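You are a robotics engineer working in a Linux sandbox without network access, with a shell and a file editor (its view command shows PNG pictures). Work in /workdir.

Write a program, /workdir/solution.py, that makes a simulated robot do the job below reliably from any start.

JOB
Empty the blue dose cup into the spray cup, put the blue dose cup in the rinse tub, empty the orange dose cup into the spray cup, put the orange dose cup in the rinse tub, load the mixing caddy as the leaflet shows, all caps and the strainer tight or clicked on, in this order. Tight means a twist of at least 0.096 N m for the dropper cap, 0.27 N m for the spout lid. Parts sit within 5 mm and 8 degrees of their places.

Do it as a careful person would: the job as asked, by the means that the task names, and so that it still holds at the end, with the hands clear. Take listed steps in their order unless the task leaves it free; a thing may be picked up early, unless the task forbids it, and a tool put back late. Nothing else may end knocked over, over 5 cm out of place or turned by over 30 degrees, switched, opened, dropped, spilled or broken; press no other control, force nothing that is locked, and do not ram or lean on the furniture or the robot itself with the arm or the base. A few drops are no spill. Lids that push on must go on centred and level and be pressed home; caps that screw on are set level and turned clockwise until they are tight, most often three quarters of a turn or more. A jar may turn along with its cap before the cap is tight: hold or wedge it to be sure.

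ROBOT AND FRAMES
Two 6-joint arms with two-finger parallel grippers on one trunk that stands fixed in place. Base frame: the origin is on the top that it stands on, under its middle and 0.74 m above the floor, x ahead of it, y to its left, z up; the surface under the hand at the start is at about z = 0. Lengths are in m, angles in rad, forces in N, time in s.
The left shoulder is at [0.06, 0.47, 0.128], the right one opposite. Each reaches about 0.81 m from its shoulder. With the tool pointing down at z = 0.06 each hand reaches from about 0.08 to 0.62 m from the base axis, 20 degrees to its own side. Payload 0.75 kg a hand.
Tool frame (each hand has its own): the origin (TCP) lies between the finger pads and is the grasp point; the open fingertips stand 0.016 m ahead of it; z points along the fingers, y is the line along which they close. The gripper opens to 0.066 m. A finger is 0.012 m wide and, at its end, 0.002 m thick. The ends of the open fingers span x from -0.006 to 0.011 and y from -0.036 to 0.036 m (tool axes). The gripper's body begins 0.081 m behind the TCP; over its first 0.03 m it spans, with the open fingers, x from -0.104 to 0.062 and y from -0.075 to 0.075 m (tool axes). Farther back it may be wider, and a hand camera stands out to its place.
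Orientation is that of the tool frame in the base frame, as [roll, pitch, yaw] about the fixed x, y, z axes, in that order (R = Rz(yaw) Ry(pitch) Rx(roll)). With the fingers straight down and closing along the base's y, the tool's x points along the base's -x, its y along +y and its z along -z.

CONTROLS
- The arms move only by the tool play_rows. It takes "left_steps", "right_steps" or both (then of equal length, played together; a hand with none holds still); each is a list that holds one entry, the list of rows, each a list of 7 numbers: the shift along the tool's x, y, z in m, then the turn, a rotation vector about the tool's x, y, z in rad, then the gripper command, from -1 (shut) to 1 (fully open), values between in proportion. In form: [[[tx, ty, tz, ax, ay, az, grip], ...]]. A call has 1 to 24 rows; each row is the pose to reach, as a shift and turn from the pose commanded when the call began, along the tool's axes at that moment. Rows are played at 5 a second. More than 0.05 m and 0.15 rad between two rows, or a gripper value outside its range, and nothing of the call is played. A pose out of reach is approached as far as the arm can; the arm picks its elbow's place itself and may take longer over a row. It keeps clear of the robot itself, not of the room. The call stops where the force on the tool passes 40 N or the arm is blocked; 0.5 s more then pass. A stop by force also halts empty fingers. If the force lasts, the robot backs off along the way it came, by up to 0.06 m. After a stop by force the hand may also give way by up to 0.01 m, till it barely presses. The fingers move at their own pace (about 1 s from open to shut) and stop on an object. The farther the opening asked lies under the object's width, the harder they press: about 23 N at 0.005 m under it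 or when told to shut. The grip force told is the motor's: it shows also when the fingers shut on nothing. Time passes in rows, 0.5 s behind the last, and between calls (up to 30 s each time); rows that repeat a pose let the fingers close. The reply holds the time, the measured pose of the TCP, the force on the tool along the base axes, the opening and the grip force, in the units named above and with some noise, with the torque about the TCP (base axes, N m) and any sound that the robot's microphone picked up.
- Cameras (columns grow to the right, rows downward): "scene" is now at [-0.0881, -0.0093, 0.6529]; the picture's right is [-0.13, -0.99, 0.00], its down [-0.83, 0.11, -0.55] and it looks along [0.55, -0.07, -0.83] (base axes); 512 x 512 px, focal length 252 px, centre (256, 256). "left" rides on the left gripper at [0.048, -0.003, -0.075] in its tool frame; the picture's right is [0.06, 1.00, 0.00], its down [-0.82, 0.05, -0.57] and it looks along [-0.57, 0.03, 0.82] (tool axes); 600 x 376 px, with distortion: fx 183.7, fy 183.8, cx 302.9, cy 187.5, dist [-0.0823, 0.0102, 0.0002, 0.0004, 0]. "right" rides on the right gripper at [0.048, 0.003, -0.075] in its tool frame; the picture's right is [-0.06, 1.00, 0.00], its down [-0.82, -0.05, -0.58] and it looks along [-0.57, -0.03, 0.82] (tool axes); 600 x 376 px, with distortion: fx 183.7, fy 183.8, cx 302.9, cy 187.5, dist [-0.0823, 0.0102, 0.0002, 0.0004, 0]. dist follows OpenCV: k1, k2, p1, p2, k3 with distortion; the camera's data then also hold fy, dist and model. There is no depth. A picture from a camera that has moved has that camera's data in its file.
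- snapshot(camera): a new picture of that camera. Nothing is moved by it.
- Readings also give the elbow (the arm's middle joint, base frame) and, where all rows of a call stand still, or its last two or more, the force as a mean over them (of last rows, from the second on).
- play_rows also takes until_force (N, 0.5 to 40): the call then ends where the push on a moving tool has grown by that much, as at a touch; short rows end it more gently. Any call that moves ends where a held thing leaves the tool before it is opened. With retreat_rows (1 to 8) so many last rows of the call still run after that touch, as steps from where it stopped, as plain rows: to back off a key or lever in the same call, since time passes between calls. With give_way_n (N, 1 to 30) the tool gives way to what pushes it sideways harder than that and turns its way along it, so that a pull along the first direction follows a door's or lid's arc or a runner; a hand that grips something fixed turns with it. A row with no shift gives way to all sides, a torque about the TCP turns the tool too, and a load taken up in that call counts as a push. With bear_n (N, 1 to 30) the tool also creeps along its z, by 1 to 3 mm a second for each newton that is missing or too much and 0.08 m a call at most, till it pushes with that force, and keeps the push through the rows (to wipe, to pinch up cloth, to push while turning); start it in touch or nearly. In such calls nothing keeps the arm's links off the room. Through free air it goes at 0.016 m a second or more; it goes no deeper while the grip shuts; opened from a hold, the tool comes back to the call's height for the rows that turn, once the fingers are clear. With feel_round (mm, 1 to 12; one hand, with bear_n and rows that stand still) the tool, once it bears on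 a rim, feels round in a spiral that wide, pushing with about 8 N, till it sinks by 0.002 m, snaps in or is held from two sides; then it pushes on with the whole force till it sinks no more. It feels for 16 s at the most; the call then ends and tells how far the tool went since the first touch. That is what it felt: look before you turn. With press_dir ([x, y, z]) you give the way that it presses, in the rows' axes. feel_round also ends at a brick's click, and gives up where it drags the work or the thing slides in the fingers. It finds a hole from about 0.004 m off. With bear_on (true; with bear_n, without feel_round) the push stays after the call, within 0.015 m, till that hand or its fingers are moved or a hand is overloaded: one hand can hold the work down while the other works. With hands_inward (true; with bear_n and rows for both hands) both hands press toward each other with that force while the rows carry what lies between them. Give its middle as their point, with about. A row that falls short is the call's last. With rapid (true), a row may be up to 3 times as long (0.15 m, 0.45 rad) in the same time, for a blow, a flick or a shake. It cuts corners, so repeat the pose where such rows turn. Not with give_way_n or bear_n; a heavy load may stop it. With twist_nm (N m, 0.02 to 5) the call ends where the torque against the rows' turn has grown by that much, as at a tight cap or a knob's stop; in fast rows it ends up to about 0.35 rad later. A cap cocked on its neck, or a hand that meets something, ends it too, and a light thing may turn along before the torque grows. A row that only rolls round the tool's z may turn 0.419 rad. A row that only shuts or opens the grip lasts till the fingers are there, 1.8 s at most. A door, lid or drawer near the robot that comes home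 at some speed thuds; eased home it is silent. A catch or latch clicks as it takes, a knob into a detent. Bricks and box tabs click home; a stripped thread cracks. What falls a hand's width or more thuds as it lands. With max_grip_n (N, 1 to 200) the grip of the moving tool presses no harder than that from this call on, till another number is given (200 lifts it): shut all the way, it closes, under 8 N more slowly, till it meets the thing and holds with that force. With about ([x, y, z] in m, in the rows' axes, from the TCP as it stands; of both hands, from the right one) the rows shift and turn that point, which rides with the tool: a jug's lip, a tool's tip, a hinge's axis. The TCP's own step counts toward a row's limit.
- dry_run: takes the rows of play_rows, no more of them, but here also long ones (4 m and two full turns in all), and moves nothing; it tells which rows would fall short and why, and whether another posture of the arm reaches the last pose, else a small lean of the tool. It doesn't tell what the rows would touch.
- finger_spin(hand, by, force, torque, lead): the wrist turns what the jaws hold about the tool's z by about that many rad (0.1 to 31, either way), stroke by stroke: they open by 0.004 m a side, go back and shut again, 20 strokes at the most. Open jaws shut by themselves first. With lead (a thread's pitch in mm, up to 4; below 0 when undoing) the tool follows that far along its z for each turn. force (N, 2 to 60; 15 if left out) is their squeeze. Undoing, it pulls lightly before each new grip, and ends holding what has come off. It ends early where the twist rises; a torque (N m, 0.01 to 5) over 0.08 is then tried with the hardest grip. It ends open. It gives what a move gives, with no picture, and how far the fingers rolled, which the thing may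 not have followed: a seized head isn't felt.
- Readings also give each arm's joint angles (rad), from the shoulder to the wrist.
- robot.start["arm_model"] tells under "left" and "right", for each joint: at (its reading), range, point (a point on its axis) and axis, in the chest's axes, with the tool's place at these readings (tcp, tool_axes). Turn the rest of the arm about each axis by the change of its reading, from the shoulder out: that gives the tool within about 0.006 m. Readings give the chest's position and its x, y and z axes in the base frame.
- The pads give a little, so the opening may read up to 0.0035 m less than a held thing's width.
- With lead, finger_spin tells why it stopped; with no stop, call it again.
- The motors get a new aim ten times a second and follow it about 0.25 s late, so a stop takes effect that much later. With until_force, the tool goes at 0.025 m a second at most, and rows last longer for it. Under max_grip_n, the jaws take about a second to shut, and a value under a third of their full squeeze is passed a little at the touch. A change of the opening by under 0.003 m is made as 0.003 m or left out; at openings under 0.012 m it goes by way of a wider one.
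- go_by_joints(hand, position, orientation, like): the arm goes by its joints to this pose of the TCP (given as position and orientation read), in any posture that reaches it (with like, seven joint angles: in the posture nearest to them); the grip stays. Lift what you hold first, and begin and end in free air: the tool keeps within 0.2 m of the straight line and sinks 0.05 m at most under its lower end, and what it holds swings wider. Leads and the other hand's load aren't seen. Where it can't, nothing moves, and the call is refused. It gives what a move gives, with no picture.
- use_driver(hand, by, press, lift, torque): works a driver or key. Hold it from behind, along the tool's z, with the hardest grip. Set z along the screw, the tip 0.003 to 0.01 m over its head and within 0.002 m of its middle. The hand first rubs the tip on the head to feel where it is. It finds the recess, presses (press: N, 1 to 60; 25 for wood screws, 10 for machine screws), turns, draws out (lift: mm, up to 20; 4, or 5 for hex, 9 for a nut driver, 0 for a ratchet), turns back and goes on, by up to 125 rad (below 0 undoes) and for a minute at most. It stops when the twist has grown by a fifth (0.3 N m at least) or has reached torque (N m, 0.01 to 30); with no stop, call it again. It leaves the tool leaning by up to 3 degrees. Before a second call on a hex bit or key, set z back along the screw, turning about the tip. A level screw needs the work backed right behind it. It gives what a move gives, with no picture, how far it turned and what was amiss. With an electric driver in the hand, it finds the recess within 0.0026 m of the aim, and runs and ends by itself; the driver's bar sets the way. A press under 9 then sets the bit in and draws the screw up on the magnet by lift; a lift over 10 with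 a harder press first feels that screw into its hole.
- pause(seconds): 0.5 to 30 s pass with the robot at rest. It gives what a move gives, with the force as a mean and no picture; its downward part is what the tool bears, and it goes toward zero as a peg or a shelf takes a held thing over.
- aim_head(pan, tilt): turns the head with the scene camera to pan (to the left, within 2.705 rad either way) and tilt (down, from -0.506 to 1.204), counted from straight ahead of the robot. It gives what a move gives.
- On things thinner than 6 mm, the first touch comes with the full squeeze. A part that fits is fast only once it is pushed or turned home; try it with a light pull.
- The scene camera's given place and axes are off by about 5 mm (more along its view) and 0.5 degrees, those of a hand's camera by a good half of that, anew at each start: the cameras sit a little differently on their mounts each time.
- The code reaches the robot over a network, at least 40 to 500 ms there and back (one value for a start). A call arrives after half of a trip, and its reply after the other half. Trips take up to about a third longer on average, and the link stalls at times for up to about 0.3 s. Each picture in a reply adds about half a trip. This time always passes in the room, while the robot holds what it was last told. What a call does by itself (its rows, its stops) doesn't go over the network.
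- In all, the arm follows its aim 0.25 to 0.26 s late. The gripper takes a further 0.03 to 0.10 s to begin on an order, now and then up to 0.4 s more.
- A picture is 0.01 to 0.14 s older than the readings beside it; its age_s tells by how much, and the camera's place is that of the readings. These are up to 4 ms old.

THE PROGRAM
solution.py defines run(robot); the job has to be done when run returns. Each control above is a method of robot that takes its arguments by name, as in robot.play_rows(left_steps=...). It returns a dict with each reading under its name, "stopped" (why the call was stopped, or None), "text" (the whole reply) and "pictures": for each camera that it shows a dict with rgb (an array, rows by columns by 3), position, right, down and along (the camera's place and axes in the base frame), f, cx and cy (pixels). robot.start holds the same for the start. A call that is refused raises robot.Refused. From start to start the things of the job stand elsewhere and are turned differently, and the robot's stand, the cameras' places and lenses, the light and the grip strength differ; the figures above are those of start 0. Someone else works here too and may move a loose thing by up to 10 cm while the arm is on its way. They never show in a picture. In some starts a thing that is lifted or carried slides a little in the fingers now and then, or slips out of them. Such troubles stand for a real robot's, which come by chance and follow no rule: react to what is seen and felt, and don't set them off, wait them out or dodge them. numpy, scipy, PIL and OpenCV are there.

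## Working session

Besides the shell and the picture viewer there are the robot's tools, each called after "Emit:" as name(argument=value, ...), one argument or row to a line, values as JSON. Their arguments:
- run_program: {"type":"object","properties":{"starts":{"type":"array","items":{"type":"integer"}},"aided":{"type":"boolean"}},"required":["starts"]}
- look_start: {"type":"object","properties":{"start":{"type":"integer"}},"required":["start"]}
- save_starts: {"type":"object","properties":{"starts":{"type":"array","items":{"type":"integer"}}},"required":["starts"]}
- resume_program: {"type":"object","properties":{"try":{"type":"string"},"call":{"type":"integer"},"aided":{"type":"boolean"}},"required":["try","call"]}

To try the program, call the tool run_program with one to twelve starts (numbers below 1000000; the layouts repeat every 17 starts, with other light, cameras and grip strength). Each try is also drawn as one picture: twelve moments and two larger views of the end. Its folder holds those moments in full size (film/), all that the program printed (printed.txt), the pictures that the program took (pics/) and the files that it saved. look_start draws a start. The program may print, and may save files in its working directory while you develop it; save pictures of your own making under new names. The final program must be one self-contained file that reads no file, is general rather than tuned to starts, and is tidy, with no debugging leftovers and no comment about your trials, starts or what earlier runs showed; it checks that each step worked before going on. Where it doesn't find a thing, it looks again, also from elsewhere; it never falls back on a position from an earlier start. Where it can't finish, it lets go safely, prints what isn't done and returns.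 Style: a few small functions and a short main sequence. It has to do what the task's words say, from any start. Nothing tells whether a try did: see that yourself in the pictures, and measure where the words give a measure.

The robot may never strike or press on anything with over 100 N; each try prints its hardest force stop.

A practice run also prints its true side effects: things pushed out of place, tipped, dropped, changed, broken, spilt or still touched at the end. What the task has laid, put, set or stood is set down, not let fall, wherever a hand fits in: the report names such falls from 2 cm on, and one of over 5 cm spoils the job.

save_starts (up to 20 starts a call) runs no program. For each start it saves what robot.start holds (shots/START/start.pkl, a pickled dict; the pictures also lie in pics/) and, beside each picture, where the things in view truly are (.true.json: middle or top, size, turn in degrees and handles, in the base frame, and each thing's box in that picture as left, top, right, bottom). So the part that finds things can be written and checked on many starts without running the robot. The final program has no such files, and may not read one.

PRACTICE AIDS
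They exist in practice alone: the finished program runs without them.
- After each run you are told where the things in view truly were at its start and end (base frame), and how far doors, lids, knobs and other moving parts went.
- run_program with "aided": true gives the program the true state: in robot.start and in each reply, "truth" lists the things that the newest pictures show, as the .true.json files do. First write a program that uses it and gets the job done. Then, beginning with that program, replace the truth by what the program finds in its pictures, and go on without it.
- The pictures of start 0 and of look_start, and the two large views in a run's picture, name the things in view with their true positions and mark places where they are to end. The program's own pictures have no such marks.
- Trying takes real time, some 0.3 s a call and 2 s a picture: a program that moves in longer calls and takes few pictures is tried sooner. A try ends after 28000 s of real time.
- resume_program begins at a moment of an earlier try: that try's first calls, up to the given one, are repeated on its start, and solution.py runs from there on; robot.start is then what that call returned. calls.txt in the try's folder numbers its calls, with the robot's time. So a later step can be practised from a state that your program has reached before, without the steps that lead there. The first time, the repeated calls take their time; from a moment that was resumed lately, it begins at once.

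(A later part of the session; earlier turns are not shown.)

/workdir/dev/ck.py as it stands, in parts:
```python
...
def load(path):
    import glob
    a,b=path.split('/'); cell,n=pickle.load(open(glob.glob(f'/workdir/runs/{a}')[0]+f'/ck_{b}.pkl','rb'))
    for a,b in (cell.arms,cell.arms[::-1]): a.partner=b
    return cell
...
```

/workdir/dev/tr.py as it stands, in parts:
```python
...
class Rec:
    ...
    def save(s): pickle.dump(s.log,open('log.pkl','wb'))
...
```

```bash
cd /workdir; cat src/p7_handling.py
```

```text
# ---------------------------------------------------------------- choosing grips and places

PAD_MIDDLE, GRIP_SPREAD = 2.5 * MM, np.array([1.5 * MM, 0.5 * MM, 1.5 * MM, 1.5 * DEG, 3 * DEG, 1.5 * DEG])
FINGERTIPS, AJAR = shift(-3.5 * MM, 0, -0.016), 0.03
MIDDLE_OF_REACH = np.array([0.26, 0, 0])
AZIMUTHS = turn(Z, np.arange(0, 360, 10) * DEG)


@dataclass(eq=False)
class Grip:
    """The tool's pose on a round thing, the width between the fingers there, and how wide they open and how hard they press."""
    pose: np.ndarray
    width: float
    opening: float
    force: float
    cost: float


def grips(name, height, depth, leans, force=200, cost=0.0, slack=14):
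    """Grips across a thing at a height in mm, which lies at a depth ahead of the TCP; the first lean on its axis is the best."""
    shape = SHAPES[name]
    width = 2 * np.interp(height * MM, shape.z, shape.r)
    return [Grip(shift(z=height * MM) @ turn(Y, np.pi + lean * DEG) @ shift(-PAD_MIDDLE * min(abs(lean) / 30, 1), 0, -depth * MM),
                 width, min(width + slack * MM, OPENING), force, cost + abs(lean - leans[0]) / 40) for lean in leans]


def end_grips(name, depth, slack=12):
    """Grips on both ends of a thing that lies."""
    length = SHAPES[name].height
    return [Grip(shift(z=length / 2) @ turn(X, side * np.pi / 2) @ shift(-PAD_MIDDLE, 0, -depth * MM),
                 length, length + slack * MM, force=200, cost=2) for side in (1, -1)]


def cap_grips(name, height):
    return (grips(name, height - 8, 8, (0, 12, -12)) + grips(name, height - 6.5, 10, (30, -30, 45, -45, 60, -60), cost=1)
            + grips(name, height / 2, 10, (135, -135), cost=1) + end_grips(name, 8))


def bottle_grips(name, waist):
    return (grips(name, SHAPES[name].height / MM - 8, 8, (0, 15, -15, 30, -30))
            + grips(name, waist, 2, (50, -50, 65, -65, 40, -40), cost=1.5)
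            + grips(name, 0.71 * waist, 8, (70, -70, 90, -90, 115, -115, 50, -50), cost=2, slack=10)
            + grips(name, 0.5 * waist, 8, (70, -70, 90, -90, 115, -115), cost=2, slack=10))


GRIPS = {
    **{state + name: bottle_grips(state + name, waist) for name, waist in zip(BOTTLES, (92, 72, 58)) for state in ("", "capped ")},
    **{name: cap_grips(name, 19) for name in DROPPER_CAPS},
    **{name: grips(name, 29, 6, (40, 30, -40, -30, -55, 15, 0), force=7) for name in DOSE_CUPS},
    "spray cup": grips("spray cup", 68, 4, (0, 15, -15, 30, -30, 45, -45), force=14),
    "capped spray cup": grips("capped spray cup", 99, 10, (0, 12, -12, 25, -25, 40, -40)),
    "spout lid": grips("spout lid", 28, 11, (0, 12, -12, 25, -25)),
    "strainer": (grips("strainer", 18.5, 12, (45, -45, 55, -55, 35, -35, 0, 80, -80, 100, -100, 135, -135), slack=11)
                 + end_grips("strainer", 13, slack=9)),
    "dust cap": cap_grips("dust cap", 28),
}


@dataclass
class Seat:
    """Where a thing belongs: a pose on another thing, or on the table, and how far it goes in after the first touch."""
    base: Thing
    offset: np.ndarray
    depth: float = 0.0

    @property
    def pose(self):
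        return self.base.pose @ self.offset if self.base else self.offset

    def moved(self, step):
        return Seat(self.base, self.offset @ step, self.depth)

    def miss(self, thing):
        """Where a thing's foot is, seen from the seat."""
        return (inverse(self.pose) @ thing.pose)[:3, 3]

    def holds(self, thing):
        miss = self.miss(thing)
        return (norm(miss[:2]) < (4 if self.depth else 15) * MM and -9 * MM < miss[Z] < 3.5 * MM
                and tilt_of(inverse(self.pose) @ thing.pose) < 6 * DEG and not thing.holder)


@contextmanager
def imagined(thing, seat):
    """Has a thing on a seat for the time being."""
    kept = thing.anchor, thing.holder, thing.base
    thing.anchor, thing.holder, thing.base = seat.offset @ inverse(thing.local_pose) @ thing.anchor, None, seat.base
    yield
    thing.anchor, thing.holder, thing.base = kept


def posture_cost(q):
    """Low where the joints are far from their limits and the wrist is not wound up; high at the limits, endless beyond."""
    spare = limit_room(q)
    cost = 0.25 * q[..., 3] ** 2 + 0.06 * q[..., 5] ** 2 + 2 * np.maximum(0.45 - spare, 0) + 6 * (spare < 0)
    return np.where(spare > -0.03, cost, np.inf)


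def tightness_cost(gaps):
    return np.where(gaps > 0.5 * MM, 0.4 / np.maximum(gaps / MM, 0.5) ** 0.5, np.inf)


def holding_costs(world, arm, thing, seat, hold, opening):
    """For each azimuth of a hold, how awkward it is to have a thing on a seat, to back off from it and to lift it."""
    tools = seat.pose @ AZIMUTHS @ hold
    q = arm.joints_to(np.array([tools, tools @ shift(z=-0.05), shift(z=0.02 + seat.depth) @ tools]))
    costs = posture_cost(q[0]) + np.where(limit_room(q[1:]).min(0) > -0.05, 0, np.inf)
    lever = norm(seat.pose[:2, 2] * (hold[2, 3] - 0.44 * thing.shape.height)) * (thing.name.endswith(BOTTLES) and lies(seat.pose))
    costs += np.where((tilt_of(tools) > 100 * DEG) & (lever < 0.022), 8 * tools[:, 2, 1] ** 2 + 120 * lever, np.inf)
    fine = np.isfinite(costs)
    if fine.any():
        gaps = room(world, arm, q[:, fine], opening, without=[thing]) - [[0], [4 * MM], [2 * MM]]
        costs[fine] += tightness_cost(gaps.min(0)) + 2 * arm.is_near_body(q[1, fine], opening)
    return costs + world.whims() + world.whims(len(costs)) / 2


def gripped_at(thing, arm, grip):
    """The tool's pose on a thing in a grip: as it is if the arm holds it so, else as it should be."""
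    return inverse(thing.local_pose) if thing.holder is arm and grip is arm.grip else grip.pose


def grip_costs(world, thing, seat):
    """How awkward it is to hold a thing on a seat, for each arm, grip and azimuth."""
    return np.array([[holding_costs(world, arm, thing, seat, gripped_at(thing, arm, grip), grip.opening) + grip.cost / 2
                      for grip in GRIPS[thing.name]] for arm in world.arms])


@dataclass
class Hold:
    """An arm with a grip at one azimuth of a thing, or at several in the order of a clockwise turn."""
    arm: Arm
    grip: Grip
    poses: np.ndarray
    slant: float = 0.0


def standoff(distance, slant):
    """The tool drawn back from a thing, straight or at a slant along the gap between the fingers."""
    return shift(distance * np.sin(slant), 0, -distance * np.cos(slant))


def taking_costs(world, thing):
    """How awkward it is, for each arm and grip, to take a thing from where it is; if it is held, only that grip is to be had."""
    if thing.holder:
        return np.where([[arm is thing.holder and grip is arm.grip for grip in GRIPS[thing.name]] for arm in world.arms], 0, np.inf)
    return grip_costs(world, thing, Seat(None, thing.pose)).min(-1)


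def choose_hold(world, thing, later_costs):
    """The best hold on a thing where it is, given what each arm and grip will cost later on; None if there is none."""
    costs = grip_costs(world, thing, Seat(None, thing.pose)) + later_costs[..., None]
    for arm, number, azimuth in zip(*np.unravel_index(cheapest(costs.ravel())[:40], costs.shape)):
        grip = GRIPS[thing.name][number]
        if world.arms[arm].is_allowed(thing.pose @ AZIMUTHS[azimuth] @ grip.pose, grip.opening, 6 * MM):
            return Hold(world.arms[arm], grip, AZIMUTHS[azimuth] @ grip.pose)
    return None


def free_seats(world, thing, near):
    """Resting poses on the bare table and the boards, with room around them, those near a place first."""
    spots = grid(np.arange(0.13, 0.45, 0.02), np.arange(-0.34, 0.35, 0.02), [0])
    floors = world.floor_under(spots[:, None] + (thing.shape.radius + 0.012) * circle(12))
    spots = spots[(np.ptp(floors, axis=1) == 0) & (floors[:, 0] < 0.01)]
    gaps = clearance(spots[:, None] + UP * 0.025 + thing.shape.radius * circle(12), world.obstacles(thing)).min(1)
    spots = spots[np.argsort(norm(spots[:, :2] - near) - 6 * gaps)[:np.sum(gaps > 0.015)]]
    for _ in range(6):
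        if len(spots):
            yield Seat(None, world.resting(thing, spots[:1], False)[0])
            spots = spots[norm(spots - spots[0]) > 0.06]


def stopover_seats(world, thing):
    """Free seats near the middle; a thing that does not stand may also be laid down, with any heading."""
    seats = list(free_seats(world, thing, (0.27, np.clip(thing.middle[Y], -0.1, 0.1))))
    spots = np.array([[*seat.pose[:2, 3], heading] for seat in seats for heading in np.arange(0, 360, 90) * DEG])
    poses = world.resting(thing, spots.reshape(-1, 3), True)
    skins = carry(poses, thing.shape.skin)
    free = (np.ptp(world.floor_under(skins), axis=1) == 0) & (clearance(skins, world.obstacles(thing)).min(1) > 0.012)
    lying = [Seat(None, pose) for pose in poses[free][:12]]
    return seats * (thing.name != "strainer") + lying * bool(lies(thing.pose) or thing.name == "strainer")


def stopover(world, thing, final_costs):
    """A seat to which a thing can be brought and from which it can be gripped so as to go on, with each grip's cost there."""
    seats, first_costs = stopover_seats(world, thing), taking_costs(world, thing)
    costs = [grip_costs(world, thing, seat).min(-1) for seat in seats]
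    totals = [(first_costs + cost).min() + min((cost + final_costs).min(), 50) + tilt_of(seat.pose)
              for seat, cost in zip(seats, costs)]
    if not np.isfinite(min(totals, default=np.inf)):
        raise Trouble(f"neither hand can take the {thing.name} anywhere")
    return seats[np.argmin(totals)], costs[np.argmin(totals)]


def turned_seat(world, arm, thing, seat):
    """The seat, spun about its axis so that the arm gets the held thing there best."""
    hold = inverse(thing.local_pose)
    costs = holding_costs(world, arm, thing, seat, hold, arm.grip.opening)
    if not np.isfinite(costs.min()):
        raise Trouble(f"the {arm.name} arm cannot bring the {thing.name} to its place")
    return seat.moved(AZIMUTHS[np.argmin(costs + 0.15 * effort(arm.q, arm.joints_to(seat.pose @ AZIMUTHS @ hold)))])


# ---------------------------------------------------------------- picking and placing

def confirm(cell, arm, thing, *around):
    """Looks from where the hand is and makes sure that a thing, and others if in view, are still there; tells how far it has moved."""
    before, shares = thing.middle, cell.look(arm, thing, *around)
    moved = norm(thing.middle - before)
    for seen in (thing, *around):
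        share = max(shares.get(part, part not in thing.stack()) for part in seen.stack())
        if share < FOUND_SHARE or moved > 0.015 and not thing.holder:
            seen.doubted = True
            raise Trouble(f"the {seen.name} is not where it was")
    return moved


def approach(cell, thing, hold):
    """Brings the open fingers round a thing, looking on the way."""
    arm = hold.arm
    arm.opening = hold.grip.opening
    travel(cell.world, arm, arm.joints_to(thing.pose @ hold.poses @ standoff(0.05, hold.slant)))
    confirm(cell, arm, thing)
    arm.settle(thing.pose @ hold.poses @ standoff(0.026, hold.slant), 1.5 * MM)
    confirm(cell, arm, thing)
    arm.settle(thing.pose @ hold.poses, 0.8 * MM)


def squeeze(arm, thing, grip):
    arm.set_fingers(0, grip.force)
    if not -6 * MM < arm.width - grip.width < 3 * MM:
        raise Trouble(f"the fingers did not get the {thing.name}")


def pick(cell, thing, hold):
    """Grips a thing, which centres it between the fingers, and lifts it; if it slides far, it is put back."""
    arm, grip = hold.arm, hold.grip
    approach(cell, thing, hold)
    base, height = thing.base, thing.middle[Z]
    error = gap(arm.tool, thing.pose @ hold.poses) * (1, 0, 1, 0, 1, 0)
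    squeeze(arm, thing, grip)
    thing.put(arm.tool @ nudge(error) @ inverse(hold.poses), GRIP_SPREAD, arm)
    arm.grip = grip
    arm.glide(shift(z=0.02) @ arm.tool)
    if confirm(cell, arm, thing) > 0.011:
        arm.glide(shift(z=height - thing.middle[Z]) @ arm.tool, 0.004, free=False)
        let_go(cell, thing, base)
        raise Trouble(f"the {thing.name} slides in the fingers")


def tool_for(thing, seat, height):
    """The tool's pose at which the held thing is at a height over its seat."""
    return shift(z=height) @ seat.pose @ inverse(thing.local_pose)


def lower(thing, seat):
    """Lowers a held thing step by step; false if it meets something before it is on its seat."""
    arm = thing.holder
    arm.settle(tool_for(thing, seat, seat.depth + 2.5 * MM), 0.6 * MM if seat.depth else 1.5 * MM, thing.local_pose[:3, 3])
    for height in [*np.arange(seat.depth - 5 * MM, MM, -9 * MM), -2 * MM]:
        for further in 0, 1.5 * MM, 3 * MM:
            arm.glide(tool_for(thing, seat, height - further), 0.004, free=False)
            if (thing.pose - seat.pose)[Z, 3] < max(height, 0) + 3 * MM:
                break
        else:
            return False
    return True


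def set_down(cell, thing, seat):
    """Carries a held thing over a seat, lines it up, with the other hand's camera if it has to fit, and lowers it."""
    world, arm, helper, postures = cell.world, thing.holder, thing.holder.partner, []
    thing.goal = seat = turned_seat(world, arm, thing, seat)
    around = [seat.base] if seat.base else []
    travel(world, arm, arm.joints_to(tool_for(thing, seat, seat.depth + 0.02)))
    for attempt in range(7):
        confirm(cell, arm, thing, *around)
        if seat.depth:
            arm.settle(tool_for(thing, seat, seat.depth + 6 * MM), MM, thing.local_pose[:3, 3])
            if attempt < 2:
                with suppress(Trouble):
                    cell.aim(helper, seat.pose[:3, 3] + UP * seat.depth, 0.07 + thing.shape.reach, postures)
                    postures.append(helper.q)
            if cell.look(helper if postures else arm).get(thing, 1) < MISSED_SHARE:
                raise Trouble(f"the {thing.name} is not where the hand should have it")
        arrived = lower(thing, seat.moved(shift(*(attempt > 1) * MM * circle(5)[attempt % 5])))
        for base in around:
            base.jostle()
        if arrived:
            return
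        arm.glide(tool_for(thing, seat, seat.depth + 6 * MM))
    raise Trouble(f"the {thing.name} does not go onto its place")


def back_off(arm, opening, slant=0):
    """Takes the strain out of the arm, opens the fingers and draws them away."""
    arm.follow([arm.q], free=False)
    arm.set_fingers(opening)
    arm.glide(arm.tool @ standoff(0.04, slant), 0.01)


def let_go(cell, thing, base=None):
    arm = thing.holder
    thing.put(thing.pose, spread(1.2 * MM, 2 * MM, 2 * DEG, 2 * DEG), base=base)
    if thing.rides:
        thing.put(base.pose @ shift(z=thing.local_pose[Z, 3]), spread(0.4 * MM, 2 * MM, DEG, 0), base=base)
        base.jostle()
    back_off(arm, arm.grip.opening)
    confirm(cell, arm, thing)
    cell.rest()


def hover(cell, arm, thing, hold):
    """Brings the fingertips to just above a place on a thing, and shuts them after a look between them."""
    arm.opening = AJAR
    travel(cell.world, arm, arm.joints_to(shift(z=0.025) @ thing.pose @ hold))
    confirm(cell, arm, thing)
    arm.set_fingers(0)
    arm.settle(shift(z=3 * MM) @ thing.pose @ hold, MM)


def lift_off(cell, arm):
    arm.glide(shift(z=0.03) @ arm.tool, 0.01)
    arm.opening = OPENING
    cell.rest()


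def rolling_tools(thing, side):
    """Paths on which the edge of the fingertips rolls a lying thing to one side, for some postures of the hand."""
    shape = thing.shape
    belly = along(carry(thing.pose, UP[None] * shape.z[shape.r > 0.95 * shape.radius].mean())[0], UP, side)
    for first, lean, roll in grid([-25, -10, 5], [25, 15, 35], [0, 180]) * DEG:
        angles = np.linspace(first, 30 * DEG, 6)
        edges = belly @ shift(shape.radius * (angles - first + np.sin(angles)), 0, shape.radius * np.cos(angles))
        yield edges @ turn(Y, np.pi + lean) @ shift(6.5 * MM) @ turn(Z, roll) @ FINGERTIPS


def roll_away(cell, thing):
    """Rolls a thing that lies where no hand can take it a little toward the side with more room."""
    world, side = cell.world, unit(np.cross(thing.pose[:3, 2], UP))
    skin, walls, inward = carry(thing.pose, thing.shape.skin), world.obstacles(thing), MIDDLE_OF_REACH - thing.middle
    side = max((side, -side), key=lambda way: clearance(skin + 0.015 * way, walls).mean() + way @ inward / 100)
    plans = list(product(rolling_tools(thing, side) if lies(thing.pose) else [], world.arms))
    paths = [(arm, arm.joints_to(tools)) for tools, arm in plans]
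    costs = [posture_cost(q).max() + tightness_cost(room(world, arm, q, AJAR, without=[thing]).min()) for arm, q in paths]
    for tools, arm in (plans[number] for number in cheapest(costs + np.arange(len(plans)) / 10 + world.whims(len(plans)))):
        if arm.is_allowed(tools[0], AJAR, 3 * MM):
            holds = inverse(thing.pose) @ tools
            hover(cell, arm, thing, holds[0])
            arm.go(arm.joints_to(shift(z=-1.5 * MM) @ thing.pose @ holds), 0.003, push=-3 * UP)
            thing.put(shift(*thing.shape.radius * side) @ thing.pose, world.resting_spread(thing, 5 * MM))
            lift_off(cell, arm)
            return find(cell, thing)
    raise Trouble(f"neither hand can get at the {thing.name}")


def first_hold(world, thing, later_costs):
    """The best hold for what is to come, or else one that gets a thing to a stopover; None if there is neither."""
    with suppress(Trouble):
        return choose_hold(world, thing, later_costs) or choose_hold(world, thing, stopover(world, thing, later_costs)[1])
    return None


def take_for(cell, thing, later_costs):
    """Gets a thing into a hand, with a grip that suits what is to come; sets it down and grips anew if need be."""
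    world = cell.world
    for _ in range(7):
        costs = later_costs()
        if not thing.holder:
            hold = first_hold(world, thing, costs)
            if not hold:
                roll_away(cell, thing)
                continue
            pick(cell, thing, hold)
        if np.isfinite(taking_costs(world, thing) + costs).any():
            return
        set_down(cell, thing, stopover(world, thing, costs)[0])
        let_go(cell, thing)
    raise Trouble(f"no grip on the {thing.name} suits")


def put(cell, thing, seat):
    """Brings a thing to a seat, unless it is there already."""
    if not seat.holds(thing):
        take_for(cell, thing, lambda: grip_costs(cell.world, thing, seat).min(-1))
        set_down(cell, thing, seat)
        let_go(cell, thing, seat.base)
    if not seat.holds(thing):
        raise Trouble(f"the {thing.name} does not sit right")


def keep(cell, thing, seat):
    """Looks whether a thing is still on its seat, and puts it back if not."""
    find(cell, thing)
    cell.rest()
    put(cell, thing, seat)


def make_room(cell, thing, cost):
    """Moves a thing to a free seat if what is to be done with it costs much, and much less there."""
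    world, cost_here = cell.world, cost()
    if cost_here < 6:
        return
    best, taking = (cost_here - 2, None), taking_costs(world, thing)
    for seat in free_seats(world, thing, MIDDLE_OF_REACH[:2]):
        with imagined(thing, seat):
            total = cost() + (taking + grip_costs(world, thing, seat).min(-1)).min() / 4
        if total < best[0]:
            best = total, seat
    if best[1]:
        put(cell, thing, best[1])


# ---------------------------------------------------------------- pouring

POUR_TILTS = np.arange(0, 126, 12.5) * DEG


def pouring_tools(dose, cup, hold, heading, side):
    """The tool's poses as a dose cup tips, toward a heading and over a side of its rim, into the cup's mouth."""
    mouth = carry(cup.pose, UP[None] * cup.shape.height)[0] + UP * cup.shape.radius * np.sin(tilt_of(cup.pose)) / 2
    heights = 14 * MM + 36 * MM * np.maximum(np.cos(POUR_TILTS), 0) ** 2
    lips = (shift(*mouth) @ turn(Z, heading))[..., None, :, :] @ shift(-6 * MM, 0, heights) @ turn(Y, POUR_TILTS)
    return lips @ (shift(-dose.shape.radius, 0, -dose.shape.height) @ turn(Z, side) @ hold)[..., None, :, :]


def plan_pour(world, arm, dose, cup, hold, width):
    """The cost, heading and side of the best pour with a hold; the liquid runs out between the fingers."""
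    closing = np.arctan2(hold[1, 1], hold[0, 1])
    heading, side = grid(np.arange(0, 360, 15) * DEG, np.array([60, 90, 120, -60, -90, -120]) * DEG - closing).T
    q = arm.joints_to(pouring_tools(dose, cup, hold, heading, side))
    costs = posture_cost(q).max(-1) + np.where(np.abs(np.diff(q, axis=1)).max((1, 2)) < 0.6, 0, np.inf) + np.cos(side + closing) ** 2
    plans = [(np.inf, None, None)]
    for best in cheapest(costs)[:20]:
        spare = room(world, arm, q[best], width, (dose, inverse(hold))).min()
        if spare > 2 * MM:
            plans.append((costs[best] + 6 * (spare < 4.5 * MM), heading[best], side[best]))
        if spare > 4.5 * MM:
            break
    return min(plans, key=lambda plan: plan[0])


def pouring_costs(world, dose, cup):
    return np.array([[plan_pour(world, arm, dose, cup, gripped_at(dose, arm, grip), grip.width)[0] for grip in GRIPS[dose.name]]
                     for arm in world.arms])


def pour(cell, dose, cup):
    """Tips a held dose cup over the cup, looking while it is still too upright to run, and lets it drain."""
    world, arm = cell.world, dose.holder
    cost, *way = plan_pour(world, arm, dose, cup, inverse(dose.local_pose), arm.width)
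    if not np.isfinite(cost):
        raise Trouble(f"the {dose.name} cannot be tipped over the {cup.name}")

    def path():
        return arm.joints_to(pouring_tools(dose, cup, inverse(dose.local_pose), *way))

    travel(world, arm, arm.joints_to(shift(z=0.012) @ arm.tool_at(path()[0])))
    confirm(cell, arm, dose, cup)
    arm.go(path()[:4], 0.015)
    confirm(cell, arm, dose, cup)
    arm.settle(arm.tool_at(path()[3]), 2 * MM)
    arm.go(path()[4:], 0.008)
    cell.robot.pause(seconds=5)
    confirm(cell, arm, dose)
    cup.refill(4 * MM)
    tilt = tilt_of(dose.pose)
    arm.go(path()[::-1], 0.02)
    if tilt < 105 * DEG:
        raise Trouble(f"the {dose.name} did not tip far enough")


def empty(cell, dose, cup, next_seat):
    """Empties a dose cup into the cup, if possible with a grip that also gets it to its next seat."""
    world = cell.world

    def costs():
        return pouring_costs(world, dose, cup) + np.minimum(grip_costs(world, dose, next_seat).min(-1), 10)

    if not dose.holder:
        make_room(cell, cup, lambda: costs().min())
    take_for(cell, dose, costs)
    pour(cell, dose, cup)
```

```bash
cd /workdir; sed -n 1,156p src/p8*.py
```

```text
# ---------------------------------------------------------------- screwing and clicking

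STROKE_AZIMUTHS, FEED_PER_AZIMUTH = 11, 0.12 * MM


def side_grips(name, heights):
    return [grip for height in heights for grip in grips(name, height, 8, (60, 50, 70, 80, -60, -70, -80, -90))]


def twist_grips(name, height, depth):
    return grips(name, height, depth, (0, 10, -10, 20, -20), slack=10) + grips(name, height, depth, (30, -30), cost=1.2, slack=10)


SIDE_GRIPS = {"reducer": side_grips("reducer", (55, 80, 105)), "gloss": side_grips("gloss", (45, 62, 80)),
              "paint": side_grips("paint", (38, 48, 60)), "spray cup": side_grips("spray cup", (38, 47, 56))}
TWIST_GRIPS = {**{name: twist_grips(name, 12, 8) for name in DROPPER_CAPS},
               "spout lid": twist_grips("spout lid", 7, 9)}


def longest_run(fine):
    """The longest row of fine azimuths, clockwise."""
    runs = np.split(np.arange(2 * len(fine)), np.nonzero(~np.tile(fine, 2))[0])
    return max((run[fine[run % len(fine)]] for run in runs), key=len)[::-1] % len(fine)


def twist_choices(world, arm, jar, cap):
    """For each grip on a cap: joint readings at all azimuths, which of them are possible, and the arm's surface there."""
    for grip in TWIST_GRIPS[cap.name]:
        q = arm.joints_to(cap.pose @ AZIMUTHS @ grip.pose)
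        fine = limit_room(q) > 0
        if fine.sum() > 2:
            fine[fine] = room(world, arm, q[fine], grip.opening, without=[jar, cap]) > 1.5 * MM
            yield grip, fine, np.concatenate([carry(pose, shape.skin) for shape, pose in arm.bodies(q, grip.opening)[:-1]], -2)


def side_holds(world, arm, jar, cap):
    """The least awkward ways to hold a jar by its side, a few for each grip."""
    for grip in SIDE_GRIPS[jar.name]:
        tools = jar.pose @ AZIMUTHS @ grip.pose
        q = arm.joints_to(np.array([tools, tools @ shift(z=-0.04)]))
        fine = np.nonzero((limit_room(q) > 0).all(0))[0]
        if len(fine):
            fine = fine[room(world, arm, q[:, fine], grip.opening, without=[jar, cap]).min(0) > 1.5 * MM]
        for azimuth in fine[np.argsort(posture_cost(q[0, fine]))][:5:2]:
            yield Hold(arm, grip, AZIMUTHS[azimuth] @ grip.pose), q[0, azimuth]


def plan_twist(world, jar, cap):
    """One arm's hold on a jar and the other's on its cap that leave room for long strokes."""
    best = (-np.inf, None, None)
    for twister, holder in (world.arms, world.arms[::-1]):
        choices = list(twist_choices(world, twister, jar, cap))
        for hold, q in side_holds(world, holder, jar, cap):
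            bodies = holder.bodies(q, hold.grip.width)[:-1]
            for grip, fine, skin in choices:
                costs = grip.cost + posture_cost(q) / 2 + world.whims()
                if 2 * np.log(np.clip(len(longest_run(fine)), 1, STROKE_AZIMUTHS)) - costs <= best[0]:
                    continue
                gaps = np.zeros(len(fine))
                gaps[fine] = clearance(skin[fine], bodies).min(-1)
                for margin, bonus in ((25 * MM, 0), (15 * MM, -0.7), (7 * MM, -2)):
                    run = longest_run(gaps > margin)[:STROKE_AZIMUTHS]
                    score = 2 * np.log(len(run)) - costs + bonus if len(run) > 2 else -np.inf
                    if score > best[0]:
                        best = score, hold, Hold(twister, grip, AZIMUTHS[run] @ grip.pose)
    return best


def entry_to(world, cap, twist):
    """The azimuth of a twisting hold, and the slant, at which the hand has most room to come and go."""
    number, slant = grid(np.arange(len(twist.poses)), np.array([0, 20, -20, 35, -35, 50, -50]) * DEG).T
    tools = cap.pose @ twist.poses[number.astype(int)]
    q = twist.arm.joints_to(tools @ standoff(np.array([[0.02], [0.05]]), slant))
    gaps = np.minimum(room(world, twist.arm, q, twist.grip.opening, without=[cap]), 8 * MM + 0.3 * np.minimum(limit_room(q), 0)).min(0)
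    best = np.argmax(gaps - 2 * MM * np.abs(slant) - 0.03 * MM * np.abs(number - number.mean()))
    return int(number[best]), slant[best]


def swing(cap, twist, goal):
    """Turns the open hand round the cap to one of its azimuths."""
    q = twist.arm.joints_to(cap.pose @ twist.poses)
    now = effort(twist.arm.q, q).argmin()
    twist.arm.go(q[np.linspace(now, goal, abs(goal - now) + 1).round().astype(int)], 0.03)


def stroke(cell, cap, twist, count, upright, torque):
    """Grips the cap and turns it through a number of azimuths, easing it toward a pose; true if its torque was reached."""
    arm = twist.arm
    swing(cap, twist, 0)
    confirm(cell, arm, cap)
    arm.settle(cap.pose @ twist.poses[0], 1.2 * MM)
    squeeze(arm, cap, twist.grip)
    way_back = gap(cap.pose, upright) * (1, 1, 0, 1, 1, 0)
    way_back *= min(0.7, 2 * MM / (norm(way_back[:2]) + 1e-9))
    shares = np.linspace(0, 1, count + 1)[1:, None]
    tools = cap.pose @ nudge(shares * way_back) @ shift(z=-FEED_PER_AZIMUTH * np.arange(count)) @ twist.poses[1:count + 1]
    resisted = not arm.follow(subdivided([arm.q, *arm.joints_to(tools)], 0.032)[:21], free=False, twist_nm=torque)
    if resisted and "torque" not in arm.stopped:
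        raise Trouble(f"the {arm.name} arm was stopped: {arm.stopped}")
    arm.follow([arm.q], free=False)
    arm.set_fingers(twist.grip.opening)
    cap.turned += count * 10 * DEG
    cap.jostle()
    confirm(cell, arm, cap)
    return resisted


def screw_on(cell, jar, cap):
    """Holds a jar with one hand and turns the cap on it with the other, until it resists in two strokes running."""
    world, upright = cell.world, along(cap.pose[:3, 3], jar.pose[:3, 2], cap.pose[:3, 0])
    _, hold, twist = plan_twist(world, jar, cap)
    if not hold:
        raise Trouble(f"there is no room for both hands at the {jar.name}")
    approach(cell, jar, hold)
    squeeze(hold.arm, jar, hold.grip)
    jar.jostle()
    entry, twist.slant = entry_to(world, cap, twist)
    approach(cell, cap, Hold(twist.arm, twist.grip, twist.poses[entry], twist.slant))
    resisted, enough = 0, cap.turned + 1200 * DEG
    while resisted < 2 and cap.turned < enough:
        count = min(len(twist.poses) - 1, 3 if resisted else STROKE_AZIMUTHS)
        resisted = (resisted + 1) * stroke(cell, cap, twist, count, upright, THREADS[jar.name].torque)
    swing(cap, twist, entry)
    for hand in twist, hold:
        back_off(hand.arm, hand.grip.opening, hand.slant)
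        world.unsettle(jar)
        cell.look(hand.arm, jar, cap)
        cell.rest(hand.arm)
    overlap = jar.shape.height - Seat(jar, np.eye(4)).miss(cap)[Z]
    if resisted < 2 or (cap.turned < 270 * DEG and overlap < THREADS[jar.name].tight - 2.5 * MM):
        raise Trouble(f"the {cap.name} does not get tight")


def close(cell, jar, cap):
    """Sets a cap on its jar, where both hands can get at it, and screws it tight; the two are then one thing."""
    world, overlap = cell.world, THREADS[jar.name].loose
    seat = Seat(jar, shift(z=jar.shape.height - overlap), overlap)

    def cost():
        with imagined(cap, seat):
            return 5.5 - plan_twist(world, jar, cap)[0]

    if cap.base is not jar:
        cap.turned = 0
        if not cap.holder:
            make_room(cell, jar, cost)
    if not cap.turned:
        put(cell, cap, seat)
    screw_on(cell, jar, cap)
    jar.name = "capped " + jar.name
    world.unsettle(jar)
    del world.things[cap.name]
```

```bash
cd /workdir/dev; export OMP_NUM_THREADS=1; python3 - <<'E'
import pickle,glob,re,collections
sounds=collections.Counter()
for run in sorted(glob.glob('../runs/0[34][0-9]_start*')):
    try: L=pickle.load(open(run+'/log.pkl','rb'))
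    except Exception as e: continue
    out=[]; last=None
    for n,e in enumerate(L):
        r=e[-1]
        if not isinstance(r,dict): continue
        h=r.get('text','').partition('heard:')[2].split('\n')[0].strip()
        if h: sounds[(h,e[0])]+=1
        if 'snap' in h:
            f=[round(r[s+'_contact_force'][2]) for s in ('left','right')]
            out.append(f'SNAP[{e[0]},{e[1].get("bear_n","")}]')
        T=r.get('truth') or []
        if isinstance(T,dict): T=[x for v in T.values() for x in (v if isinstance(v,list) else [v])]
        for t in T:
            if t.get('name')=='paint strainer':
                z=t['centre'][2]
                if .105<z<.116 and (not out or out[-1]!=f'{z}'): out.append(f'{z}')
    if out and run[-12:].lstrip('/s')[:3]>='038': print(run[-11:],' '.join(out))
print(sounds)
E
sed -n 28,135p ../src/p5_motion.py
```

```text
041_start20 0.114 0.113 0.112 SNAP[play_rows,] 0.111 0.112 0.111 SNAP[play_rows,] 0.111
041_start21 0.113 SNAP[play_rows,] 0.111 SNAP[play_rows,] 0.111
041_start22 0.114 0.115 0.113 SNAP[play_rows,] 0.111 0.112 0.111 0.112 0.111 0.112 0.111 0.112 0.111 0.112 0.111 0.112 0.111 0.112 0.111 0.112 0.111 0.112 0.111 0.112 0.111 0.112 0.111 0.112 0.111 0.112 0.111 0.112 0.111 0.112 0.111 0.112 0.111 0.112 0.111 0.112 0.111 0.112 0.111 0.112 0.111 0.112 0.111 0.112 0.111 0.112 0.111 0.112 0.111 0.112 0.111 0.112 0.111 0.112 0.111 0.112 0.111 0.112 0.111
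041_start28 0.115 0.113 0.114 0.113 0.112 SNAP[play_rows,] 0.111 SNAP[play_rows,] 0.111
041_start29 0.113 0.112 SNAP[play_rows,] 0.111 0.112 0.111 SNAP[play_rows,] 0.111
041_start31 0.113 SNAP[play_rows,] 0.111 0.112 0.111 SNAP[play_rows,] 0.111
041_start32 0.113 0.112 SNAP[play_rows,] 0.112 0.111 SNAP[play_rows,]
041_start34 0.107 0.113 SNAP[play_rows,] 0.111 0.112 SNAP[play_rows,] 0.111 0.112
041_start35 0.114 0.113 SNAP[play_rows,] 0.111 0.112 0.111 0.112 0.111 0.112 0.111 SNAP[play_rows,]
041_start40 0.114 0.113 0.112 SNAP[play_rows,] 0.111 0.112 0.111 SNAP[play_rows,]
041_start42 0.113 0.114 0.113 SNAP[play_rows,] 0.111 0.112 0.111 0.112 0.111 SNAP[play_rows,]
042_start22 0.115 0.113 0.112 SNAP[play_rows,] 0.112 0.111 0.112 0.111 SNAP[play_rows,] 0.112 0.111
042_start33 0.113 SNAP[play_rows,] 0.111 0.112 0.111 0.112 0.111 SNAP[play_rows,] 0.111
042_start34 0.114 0.115 0.113 SNAP[play_rows,] 0.111 0.112 0.111 0.112 0.111 SNAP[play_rows,] 0.111
042_start36 0.107 0.113 0.114 SNAP[play_rows,] 0.114 0.115 0.111 0.112 0.111 0.112 0.111 0.112 0.111 0.112 0.111 SNAP[play_rows,] 0.111 0.112 0.111
042_start37 0.115 0.113 SNAP[play_rows,] 0.111 0.112 0.111 SNAP[play_rows,] 0.111
042_start40 0.115 0.113 SNAP[play_rows,] 0.111 0.112 0.111 SNAP[play_rows,]
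042_start41 0.113 SNAP[play_rows,] 0.111 0.112 0.111 SNAP[play_rows,]
042_start42 0.115 0.113 SNAP[play_rows,] 0.111 0.112 0.111 0.112 0.111 0.112 0.111 SNAP[play_rows,]
042_start43 0.115 0.113 0.112 SNAP[play_rows,] 0.111 0.112 0.111 0.112 0.111 SNAP[play_rows,] 0.111 0.112 0.111
042_start44 0.114 0.113 0.112 SNAP[play_rows,] 0.111 0.112 0.111 SNAP[play_rows,] 0.111
042_start47 0.113 0.112 SNAP[play_rows,] 0.111 0.112 0.111 SNAP[play_rows,] 0.111
043_start19 0.113 0.112 SNAP[play_rows,] 0.111 0.112 0.111 SNAP[play_rows,] 0.111
043_start27 0.114 0.113 SNAP[play_rows,] 0.111 SNAP[play_rows,]
043_start36 0.114 0.113 0.112 SNAP[play_rows,] 0.111 0.112 0.111 SNAP[play_rows,] 0.111
043_start39 0.114 0.113 SNAP[play_rows,] 0.111 0.112 0.111 SNAP[play_rows,] 0.111
043_start40 0.114 0.113 0.112 SNAP[play_rows,] 0.111 SNAP[play_rows,]
043_start45 0.112 0.113 0.112 SNAP[play_rows,] 0.111 SNAP[play_rows,] 0.111
043_start46 0.111 0.114 0.113 0.112 SNAP[play_rows,] 0.111 SNAP[play_rows,] 0.111
043_start48 0.115 0.113 SNAP[play_rows,] 0.111 0.112 0.111 SNAP[play_rows,] 0.111
043_start49 0.107 0.113 0.112 SNAP[play_rows,] 0.111 SNAP[play_rows,] 0.111
043_start50 0.106 0.113 0.114 0.113 0.112 SNAP[play_rows,] 0.111 0.112 0.111 0.112 0.111 SNAP[play_rows,] 0.111
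044_start51 0.113 0.112 SNAP[play_rows,] 0.111 0.112 0.111 SNAP[play_rows,]
044_start52 0.113 0.114 0.113 SNAP[play_rows,] 0.111 0.112 0.111 0.112 SNAP[play_rows,] 0.112 0.111
044_start54 0.114 0.113 0.112 SNAP[play_rows,] 0.111 0.112 0.111 SNAP[play_rows,] 0.111
044_start55 0.113 0.112 SNAP[play_rows,] 0.111 0.112 0.111 0.112 0.111 SNAP[play_rows,] 0.111
044_start56 0.115 0.113 SNAP[play_rows,] 0.111 0.112 0.111 SNAP[play_rows,] 0.111
044_start57 0.115 0.113 SNAP[play_rows,] 0.111 SNAP[play_rows,] 0.111
044_start58 0.114 0.113 0.112 SNAP[play_rows,] 0.111 SNAP[play_rows,]
044_start59 0.113 0.112 SNAP[play_rows,] 0.111 SNAP[play_rows,] 0.111
044_start60 0.115 0.113 SNAP[play_rows,] 0.111 SNAP[play_rows,]
044_start63 0.111 0.114 0.113 0.112 SNAP[play_rows,] 0.111 0.112 0.111 0.112 0.111 SNAP[play_rows,] 0.111
044_start64 0.114 0.113 0.112 SNAP[play_rows,] 0.111 0.112 SNAP[play_rows,] 0.112
044_start67 0.113 0.114 0.113 0.112 SNAP[play_rows,] 0.111 0.112 0.111 0.112 0.111 0.112 0.111 0.112 0.111 SNAP[play_rows,] 0.111
Counter({('snap', 'play_rows'): 109})
    return pose_of(reply[side + "_position"], Rotation.from_euler("xyz", reply[side + "_orientation"]).as_matrix())


class Arm(ArmModel):
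    """Drives an arm so that it comes to rest where it should, in spite of its joints' friction."""

    def __init__(self, robot, belief, name):
        super().__init__(belief, name, inverse(told_tool(robot.start, name)) @ told_camera(robot.start["pictures"][name]))
        self.robot, self.opening, self.learned, self.snaps = robot, OPENING, np.zeros((2, 6)), 0
        self.partner = self.stopped = self.grip = None
        self.read(robot.start)
        self.guess_command()

    def read(self, reply):
        self.q = joints_for(inverse(self.told_shoulder) @ told_tool(reply, self.name))
        self.width, self.reply = reply[self.name + "_width"], reply
        self.snaps += "snap" in reply["text"].partition("heard:")[2]

    def nominal_tool(self, q):
        return self.told_shoulder @ link_poses(q)[2]

    def guess_command(self):
        """At the start and after any stop, the commanded pose is only roughly known."""
        self.command, self.adrift = np.minimum(self.q + self.lead(self.q, 0), JOINTS_HIGH + 0.03), True

    def fix_command(self):
        """Makes the commanded pose known by commanding it as a whole, which the robot may refuse near the other arm."""
        tool = self.nominal_tool(self.command)
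        angles = Rotation.from_matrix(tool[:3, :3]).as_euler("xyz")
        with suppress(self.robot.Refused):
            self.read(self.robot.go_by_joints(hand=self.name, position=tool[:3, 3].tolist(), orientation=angles.tolist(),
                                              like=self.reply[self.name + "_joint angles"]))
            self.adrift = False

    def rows_to(self, commands, opening):
        """Joint commands as the robot takes them: steps from the commanded pose, with the fingers' opening."""
        steps = gap(self.nominal_tool(self.command), self.nominal_tool(commands))
        return {self.name + "_steps": [np.c_[steps, np.full(len(steps), 2 * opening / OPENING - 1)].tolist()]}

    def send(self, commands, **options):
        """Plays joint commands as rows; false if the robot stopped on the way."""
        if self.adrift:
            self.fix_command()
        commands = subdivided([self.command, *commands], 0.044)
        for first in range(0, len(commands), 24):
            batch = commands[first:first + 24]
            self.read(self.robot.play_rows(**self.rows_to(batch, self.opening), **options))
            self.partner.read(self.reply)
            self.command = batch[-1]
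            if self.reply["stopped"] or "out of reach" in self.reply["text"]:
                self.stopped = self.reply["stopped"] or "out of reach"
                self.guess_command()
                self.partner.guess_command()
                return False
        return True

    def is_near_body(self, q, opening):
        """Whether the hand comes so near the robot's own body that the robot may refuse to go there."""
        hand = np.concatenate([carry(pose, shape.skin) for shape, pose in self.bodies(q, opening)[:-2]], -2)
        return clearance(hand, FIXTURES).min(-1) < 0.039

    def is_allowed(self, tool, opening, spare):
        """Asks whether the robot would let the hand take a pose, with some room to spare."""
        if not self.is_near_body(self.joints_to(tool), opening):
            return True
        if abs(self.width - opening) > 4 * MM:
            self.set_fingers(opening)
        nearer = shift(*spare * unit((self.told_shoulder - tool)[:3, 3] * (1, 1, 0))) @ tool
        return "no clear posture" not in self.robot.dry_run(**self.rows_to(self.joints_to(nearer[None]), opening))["text"]

    def lead(self, q, way):
        """How far a command has to lie beyond each joint to move it down (-1), to hold it (0) or to move it up (1)."""
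        shoulder = max(0.015 * np.sin(q[1] + q[2]) + 0.018 * np.sin(q[1] + UPPER_BEND), 0.004)
        sag = np.array([0, -shoulder, -0.008, 0, 0, 0]) + self.learned[0]
        friction = np.array([0.003, 0.9 * shoulder, 0.008, 0.002, 0.003, 0.003]) + self.learned[1]
        return sag + way * friction

    def jacobian(self):
        """Shift and turn of the TCP, in the base's axes, for each joint."""
        tools = self.nominal_tool(self.q + 1e-6 * np.eye(7, 6))
        return np.kron(np.eye(2), tools[-1, :3, :3]) @ gap(tools[-1], tools[:-1]).T / 1e-6

    def follow(self, waypoints, pace=0.035, free=True, push=None, **options):
        """Goes through joint waypoints. In free air it learns the friction; in touch it can keep pushing with a force."""
        bias = 0 if push is None else self.jacobian()[:3].T @ push / STIFFNESS
        least = np.array([0.5, 0.7, 0.7, 1, 1, 2]) * (0.001 if push is None else 0.004)
        way, previous, commands = np.zeros(6), self.q, []
        for q in subdivided([self.q, *waypoints], pace):
            moves = np.abs(q - previous) > least
            way, previous = np.where(moves, np.sign(q - previous), way), np.where(moves, q, previous)
            commands.append(q + self.lead(q, way) + bias)
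        arrived = self.send(commands + commands[-1:] * 2 + [q + self.lead(q, 0) + bias], **options)
        if arrived and free and push is None:
            lesson = np.array([0.3 * way ** 2, 0.12 * way]) * (q - self.q)
            self.learned = np.clip(self.learned + lesson, [[-0.04], [-0.003]], [[0.04], [0.004]])
        return arrived

    def go(self, waypoints, pace, **options):
        if not self.follow(waypoints, pace, **options):
            raise Trouble(f"the {self.name} arm was stopped: {self.stopped}")

    def glide(self, tool, pace=0.02, **options):
        """Moves the tool on a straight line."""
        path = self.joints_to(straight(self.tool, tool, min(pace, 0.01)))
        if (limit_room(path) < -0.05).any():
            raise Trouble(f"the {self.name} arm cannot reach there")
        self.go(path, pace, **options)
```

```bash
cd /workdir/dev; python3 - <<'E'
for run in ['047_start85','047_start93','047_start91']:
    C=[l.split() for l in open('../runs/'+run+'/calls.txt')]
    t=[float(c[1]) for c in C]; k=[c[3] for c in C]
    s=''.join(f'|[{i+1}]' if k[i]=='snapshot' else f' {t[i]-t[i-1]:.1f}' for i in range(len(C)-105,len(C)))
    print(run,s,'\n')
E
python3 - <<'E'
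from PIL import Image, ImageDraw
import glob
rows=[]
for run in ['047_start85','047_start93']:
    fs=sorted(glob.glob(f'/workdir/runs/{run}/pics/*.png'),key=lambda f:int(f.split('/')[-1].split('_')[0]))[-20:]
    rows+=fs
S=Image.new('RGB',(1600,200*8))
for i,f in enumerate(rows):
    im=Image.open(f).convert('RGB').resize((320,200)); ImageDraw.Draw(im).text((4,4),f[14:],fill=(255,255,0)); S.paste(im,(320*(i%5),200*(i//5)))
S.save('/tmp/b.png')
E
```

```text
047_start85 |[930] 5.9 3.1 5.6 2.1 4.7|[936] 2.2 1.9 1.7 1.6 1.5 2.1 4.6 6.1|[945] 2.2|[947] 2.2 1.5 2.0 1.9|[952] 6.2 1.8|[955] 2.0 1.6 1.5 4.1|[960] 1.8 1.6 1.5 1.5 2.0 1.7 1.8 1.7 2.1 2.4|[971] 4.3 5.6 0.9 4.5|[976] 2.2 1.9 1.5 1.6 1.5 1.8 1.5 2.2 4.4 4.0|[987] 4.9|[989] 6.1 0.9 3.6|[993] 4.7|[995] 6.2 3.4|[998] 4.7|[1000] 5.9 3.7|[1003] 4.9|[1005] 6.1 3.1|[1008] 5.1|[1010] 5.5 3.0|[1013] 4.8|[1015] 6.4 3.5|[1018] 2.7|[1020] 2.5 1.6 2.7 2.0|[1025] 1.9|[1027] 2.4 1.5 1.5 2.2 2.4|[1033] 4.1 

047_start93  1.7 1.5 1.4 2.1 4.5 4.7|[894] 2.1 1.5 1.5 1.5|[899] 2.3 1.5 1.5 1.4 1.9 1.7|[906] 6.2 5.5 2.5|[910] 2.7 1.7 3.9|[914] 1.8 1.5 1.5 1.5 1.5 1.5 1.9 1.7 1.8 1.5 1.7 2.2|[927] 4.1 5.5 3.7 4.7|[932] 2.3 1.8 1.5 1.7 1.5 2.5 4.3 4.0|[941] 5.0|[943] 6.0 1.1 3.6|[947] 4.7|[949] 5.8 3.4|[952] 4.7|[954] 5.8 3.6|[957] 4.7|[959] 6.3 0.9 3.2|[963] 5.1|[965] 5.9 3.0|[968] 4.9|[970] 6.5 5.5|[973] 2.4 1.5|[976] 2.3 1.6 1.5 2.4 1.7|[982] 2.8|[984] 2.2 1.5 2.2 1.5 1.7 2.0|[991] 5.3 

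047_start91  1.5 1.6 1.9|[965] 6.4 3.2|[968] 2.0 1.5 1.4 4.5|[973] 2.2 1.5 1.7 1.6 1.5 1.7 2.3|[981] 4.6 5.5 3.1 5.1|[986] 2.2 1.9 1.7 1.4 1.5 2.5 4.9 4.1|[995] 2.9|[997] 2.9 1.7 1.6|[1001] 5.7|[1003] 2.6 1.5 1.5 1.6 1.6 1.5 6.0|[1011] 2.9 1.5 1.5 1.5 1.4 1.5 1.7 1.8 1.5 1.5 1.6 2.3|[1024] 6.4 5.3 5.1|[1028] 2.3 1.8 1.7 1.5 2.5 4.9 3.7|[1036] 4.9|[1038] 6.0 1.1 4.0|[1042] 4.9|[1044] 6.0 1.1 3.5|[1048] 4.7|[1050] 6.1 3.8|[1053] 4.7|[1055] 6.5 3.0|[1058] 5.3|[1060] 5.6 2.9|[1063] 4.9|[1065] 5.3 
```

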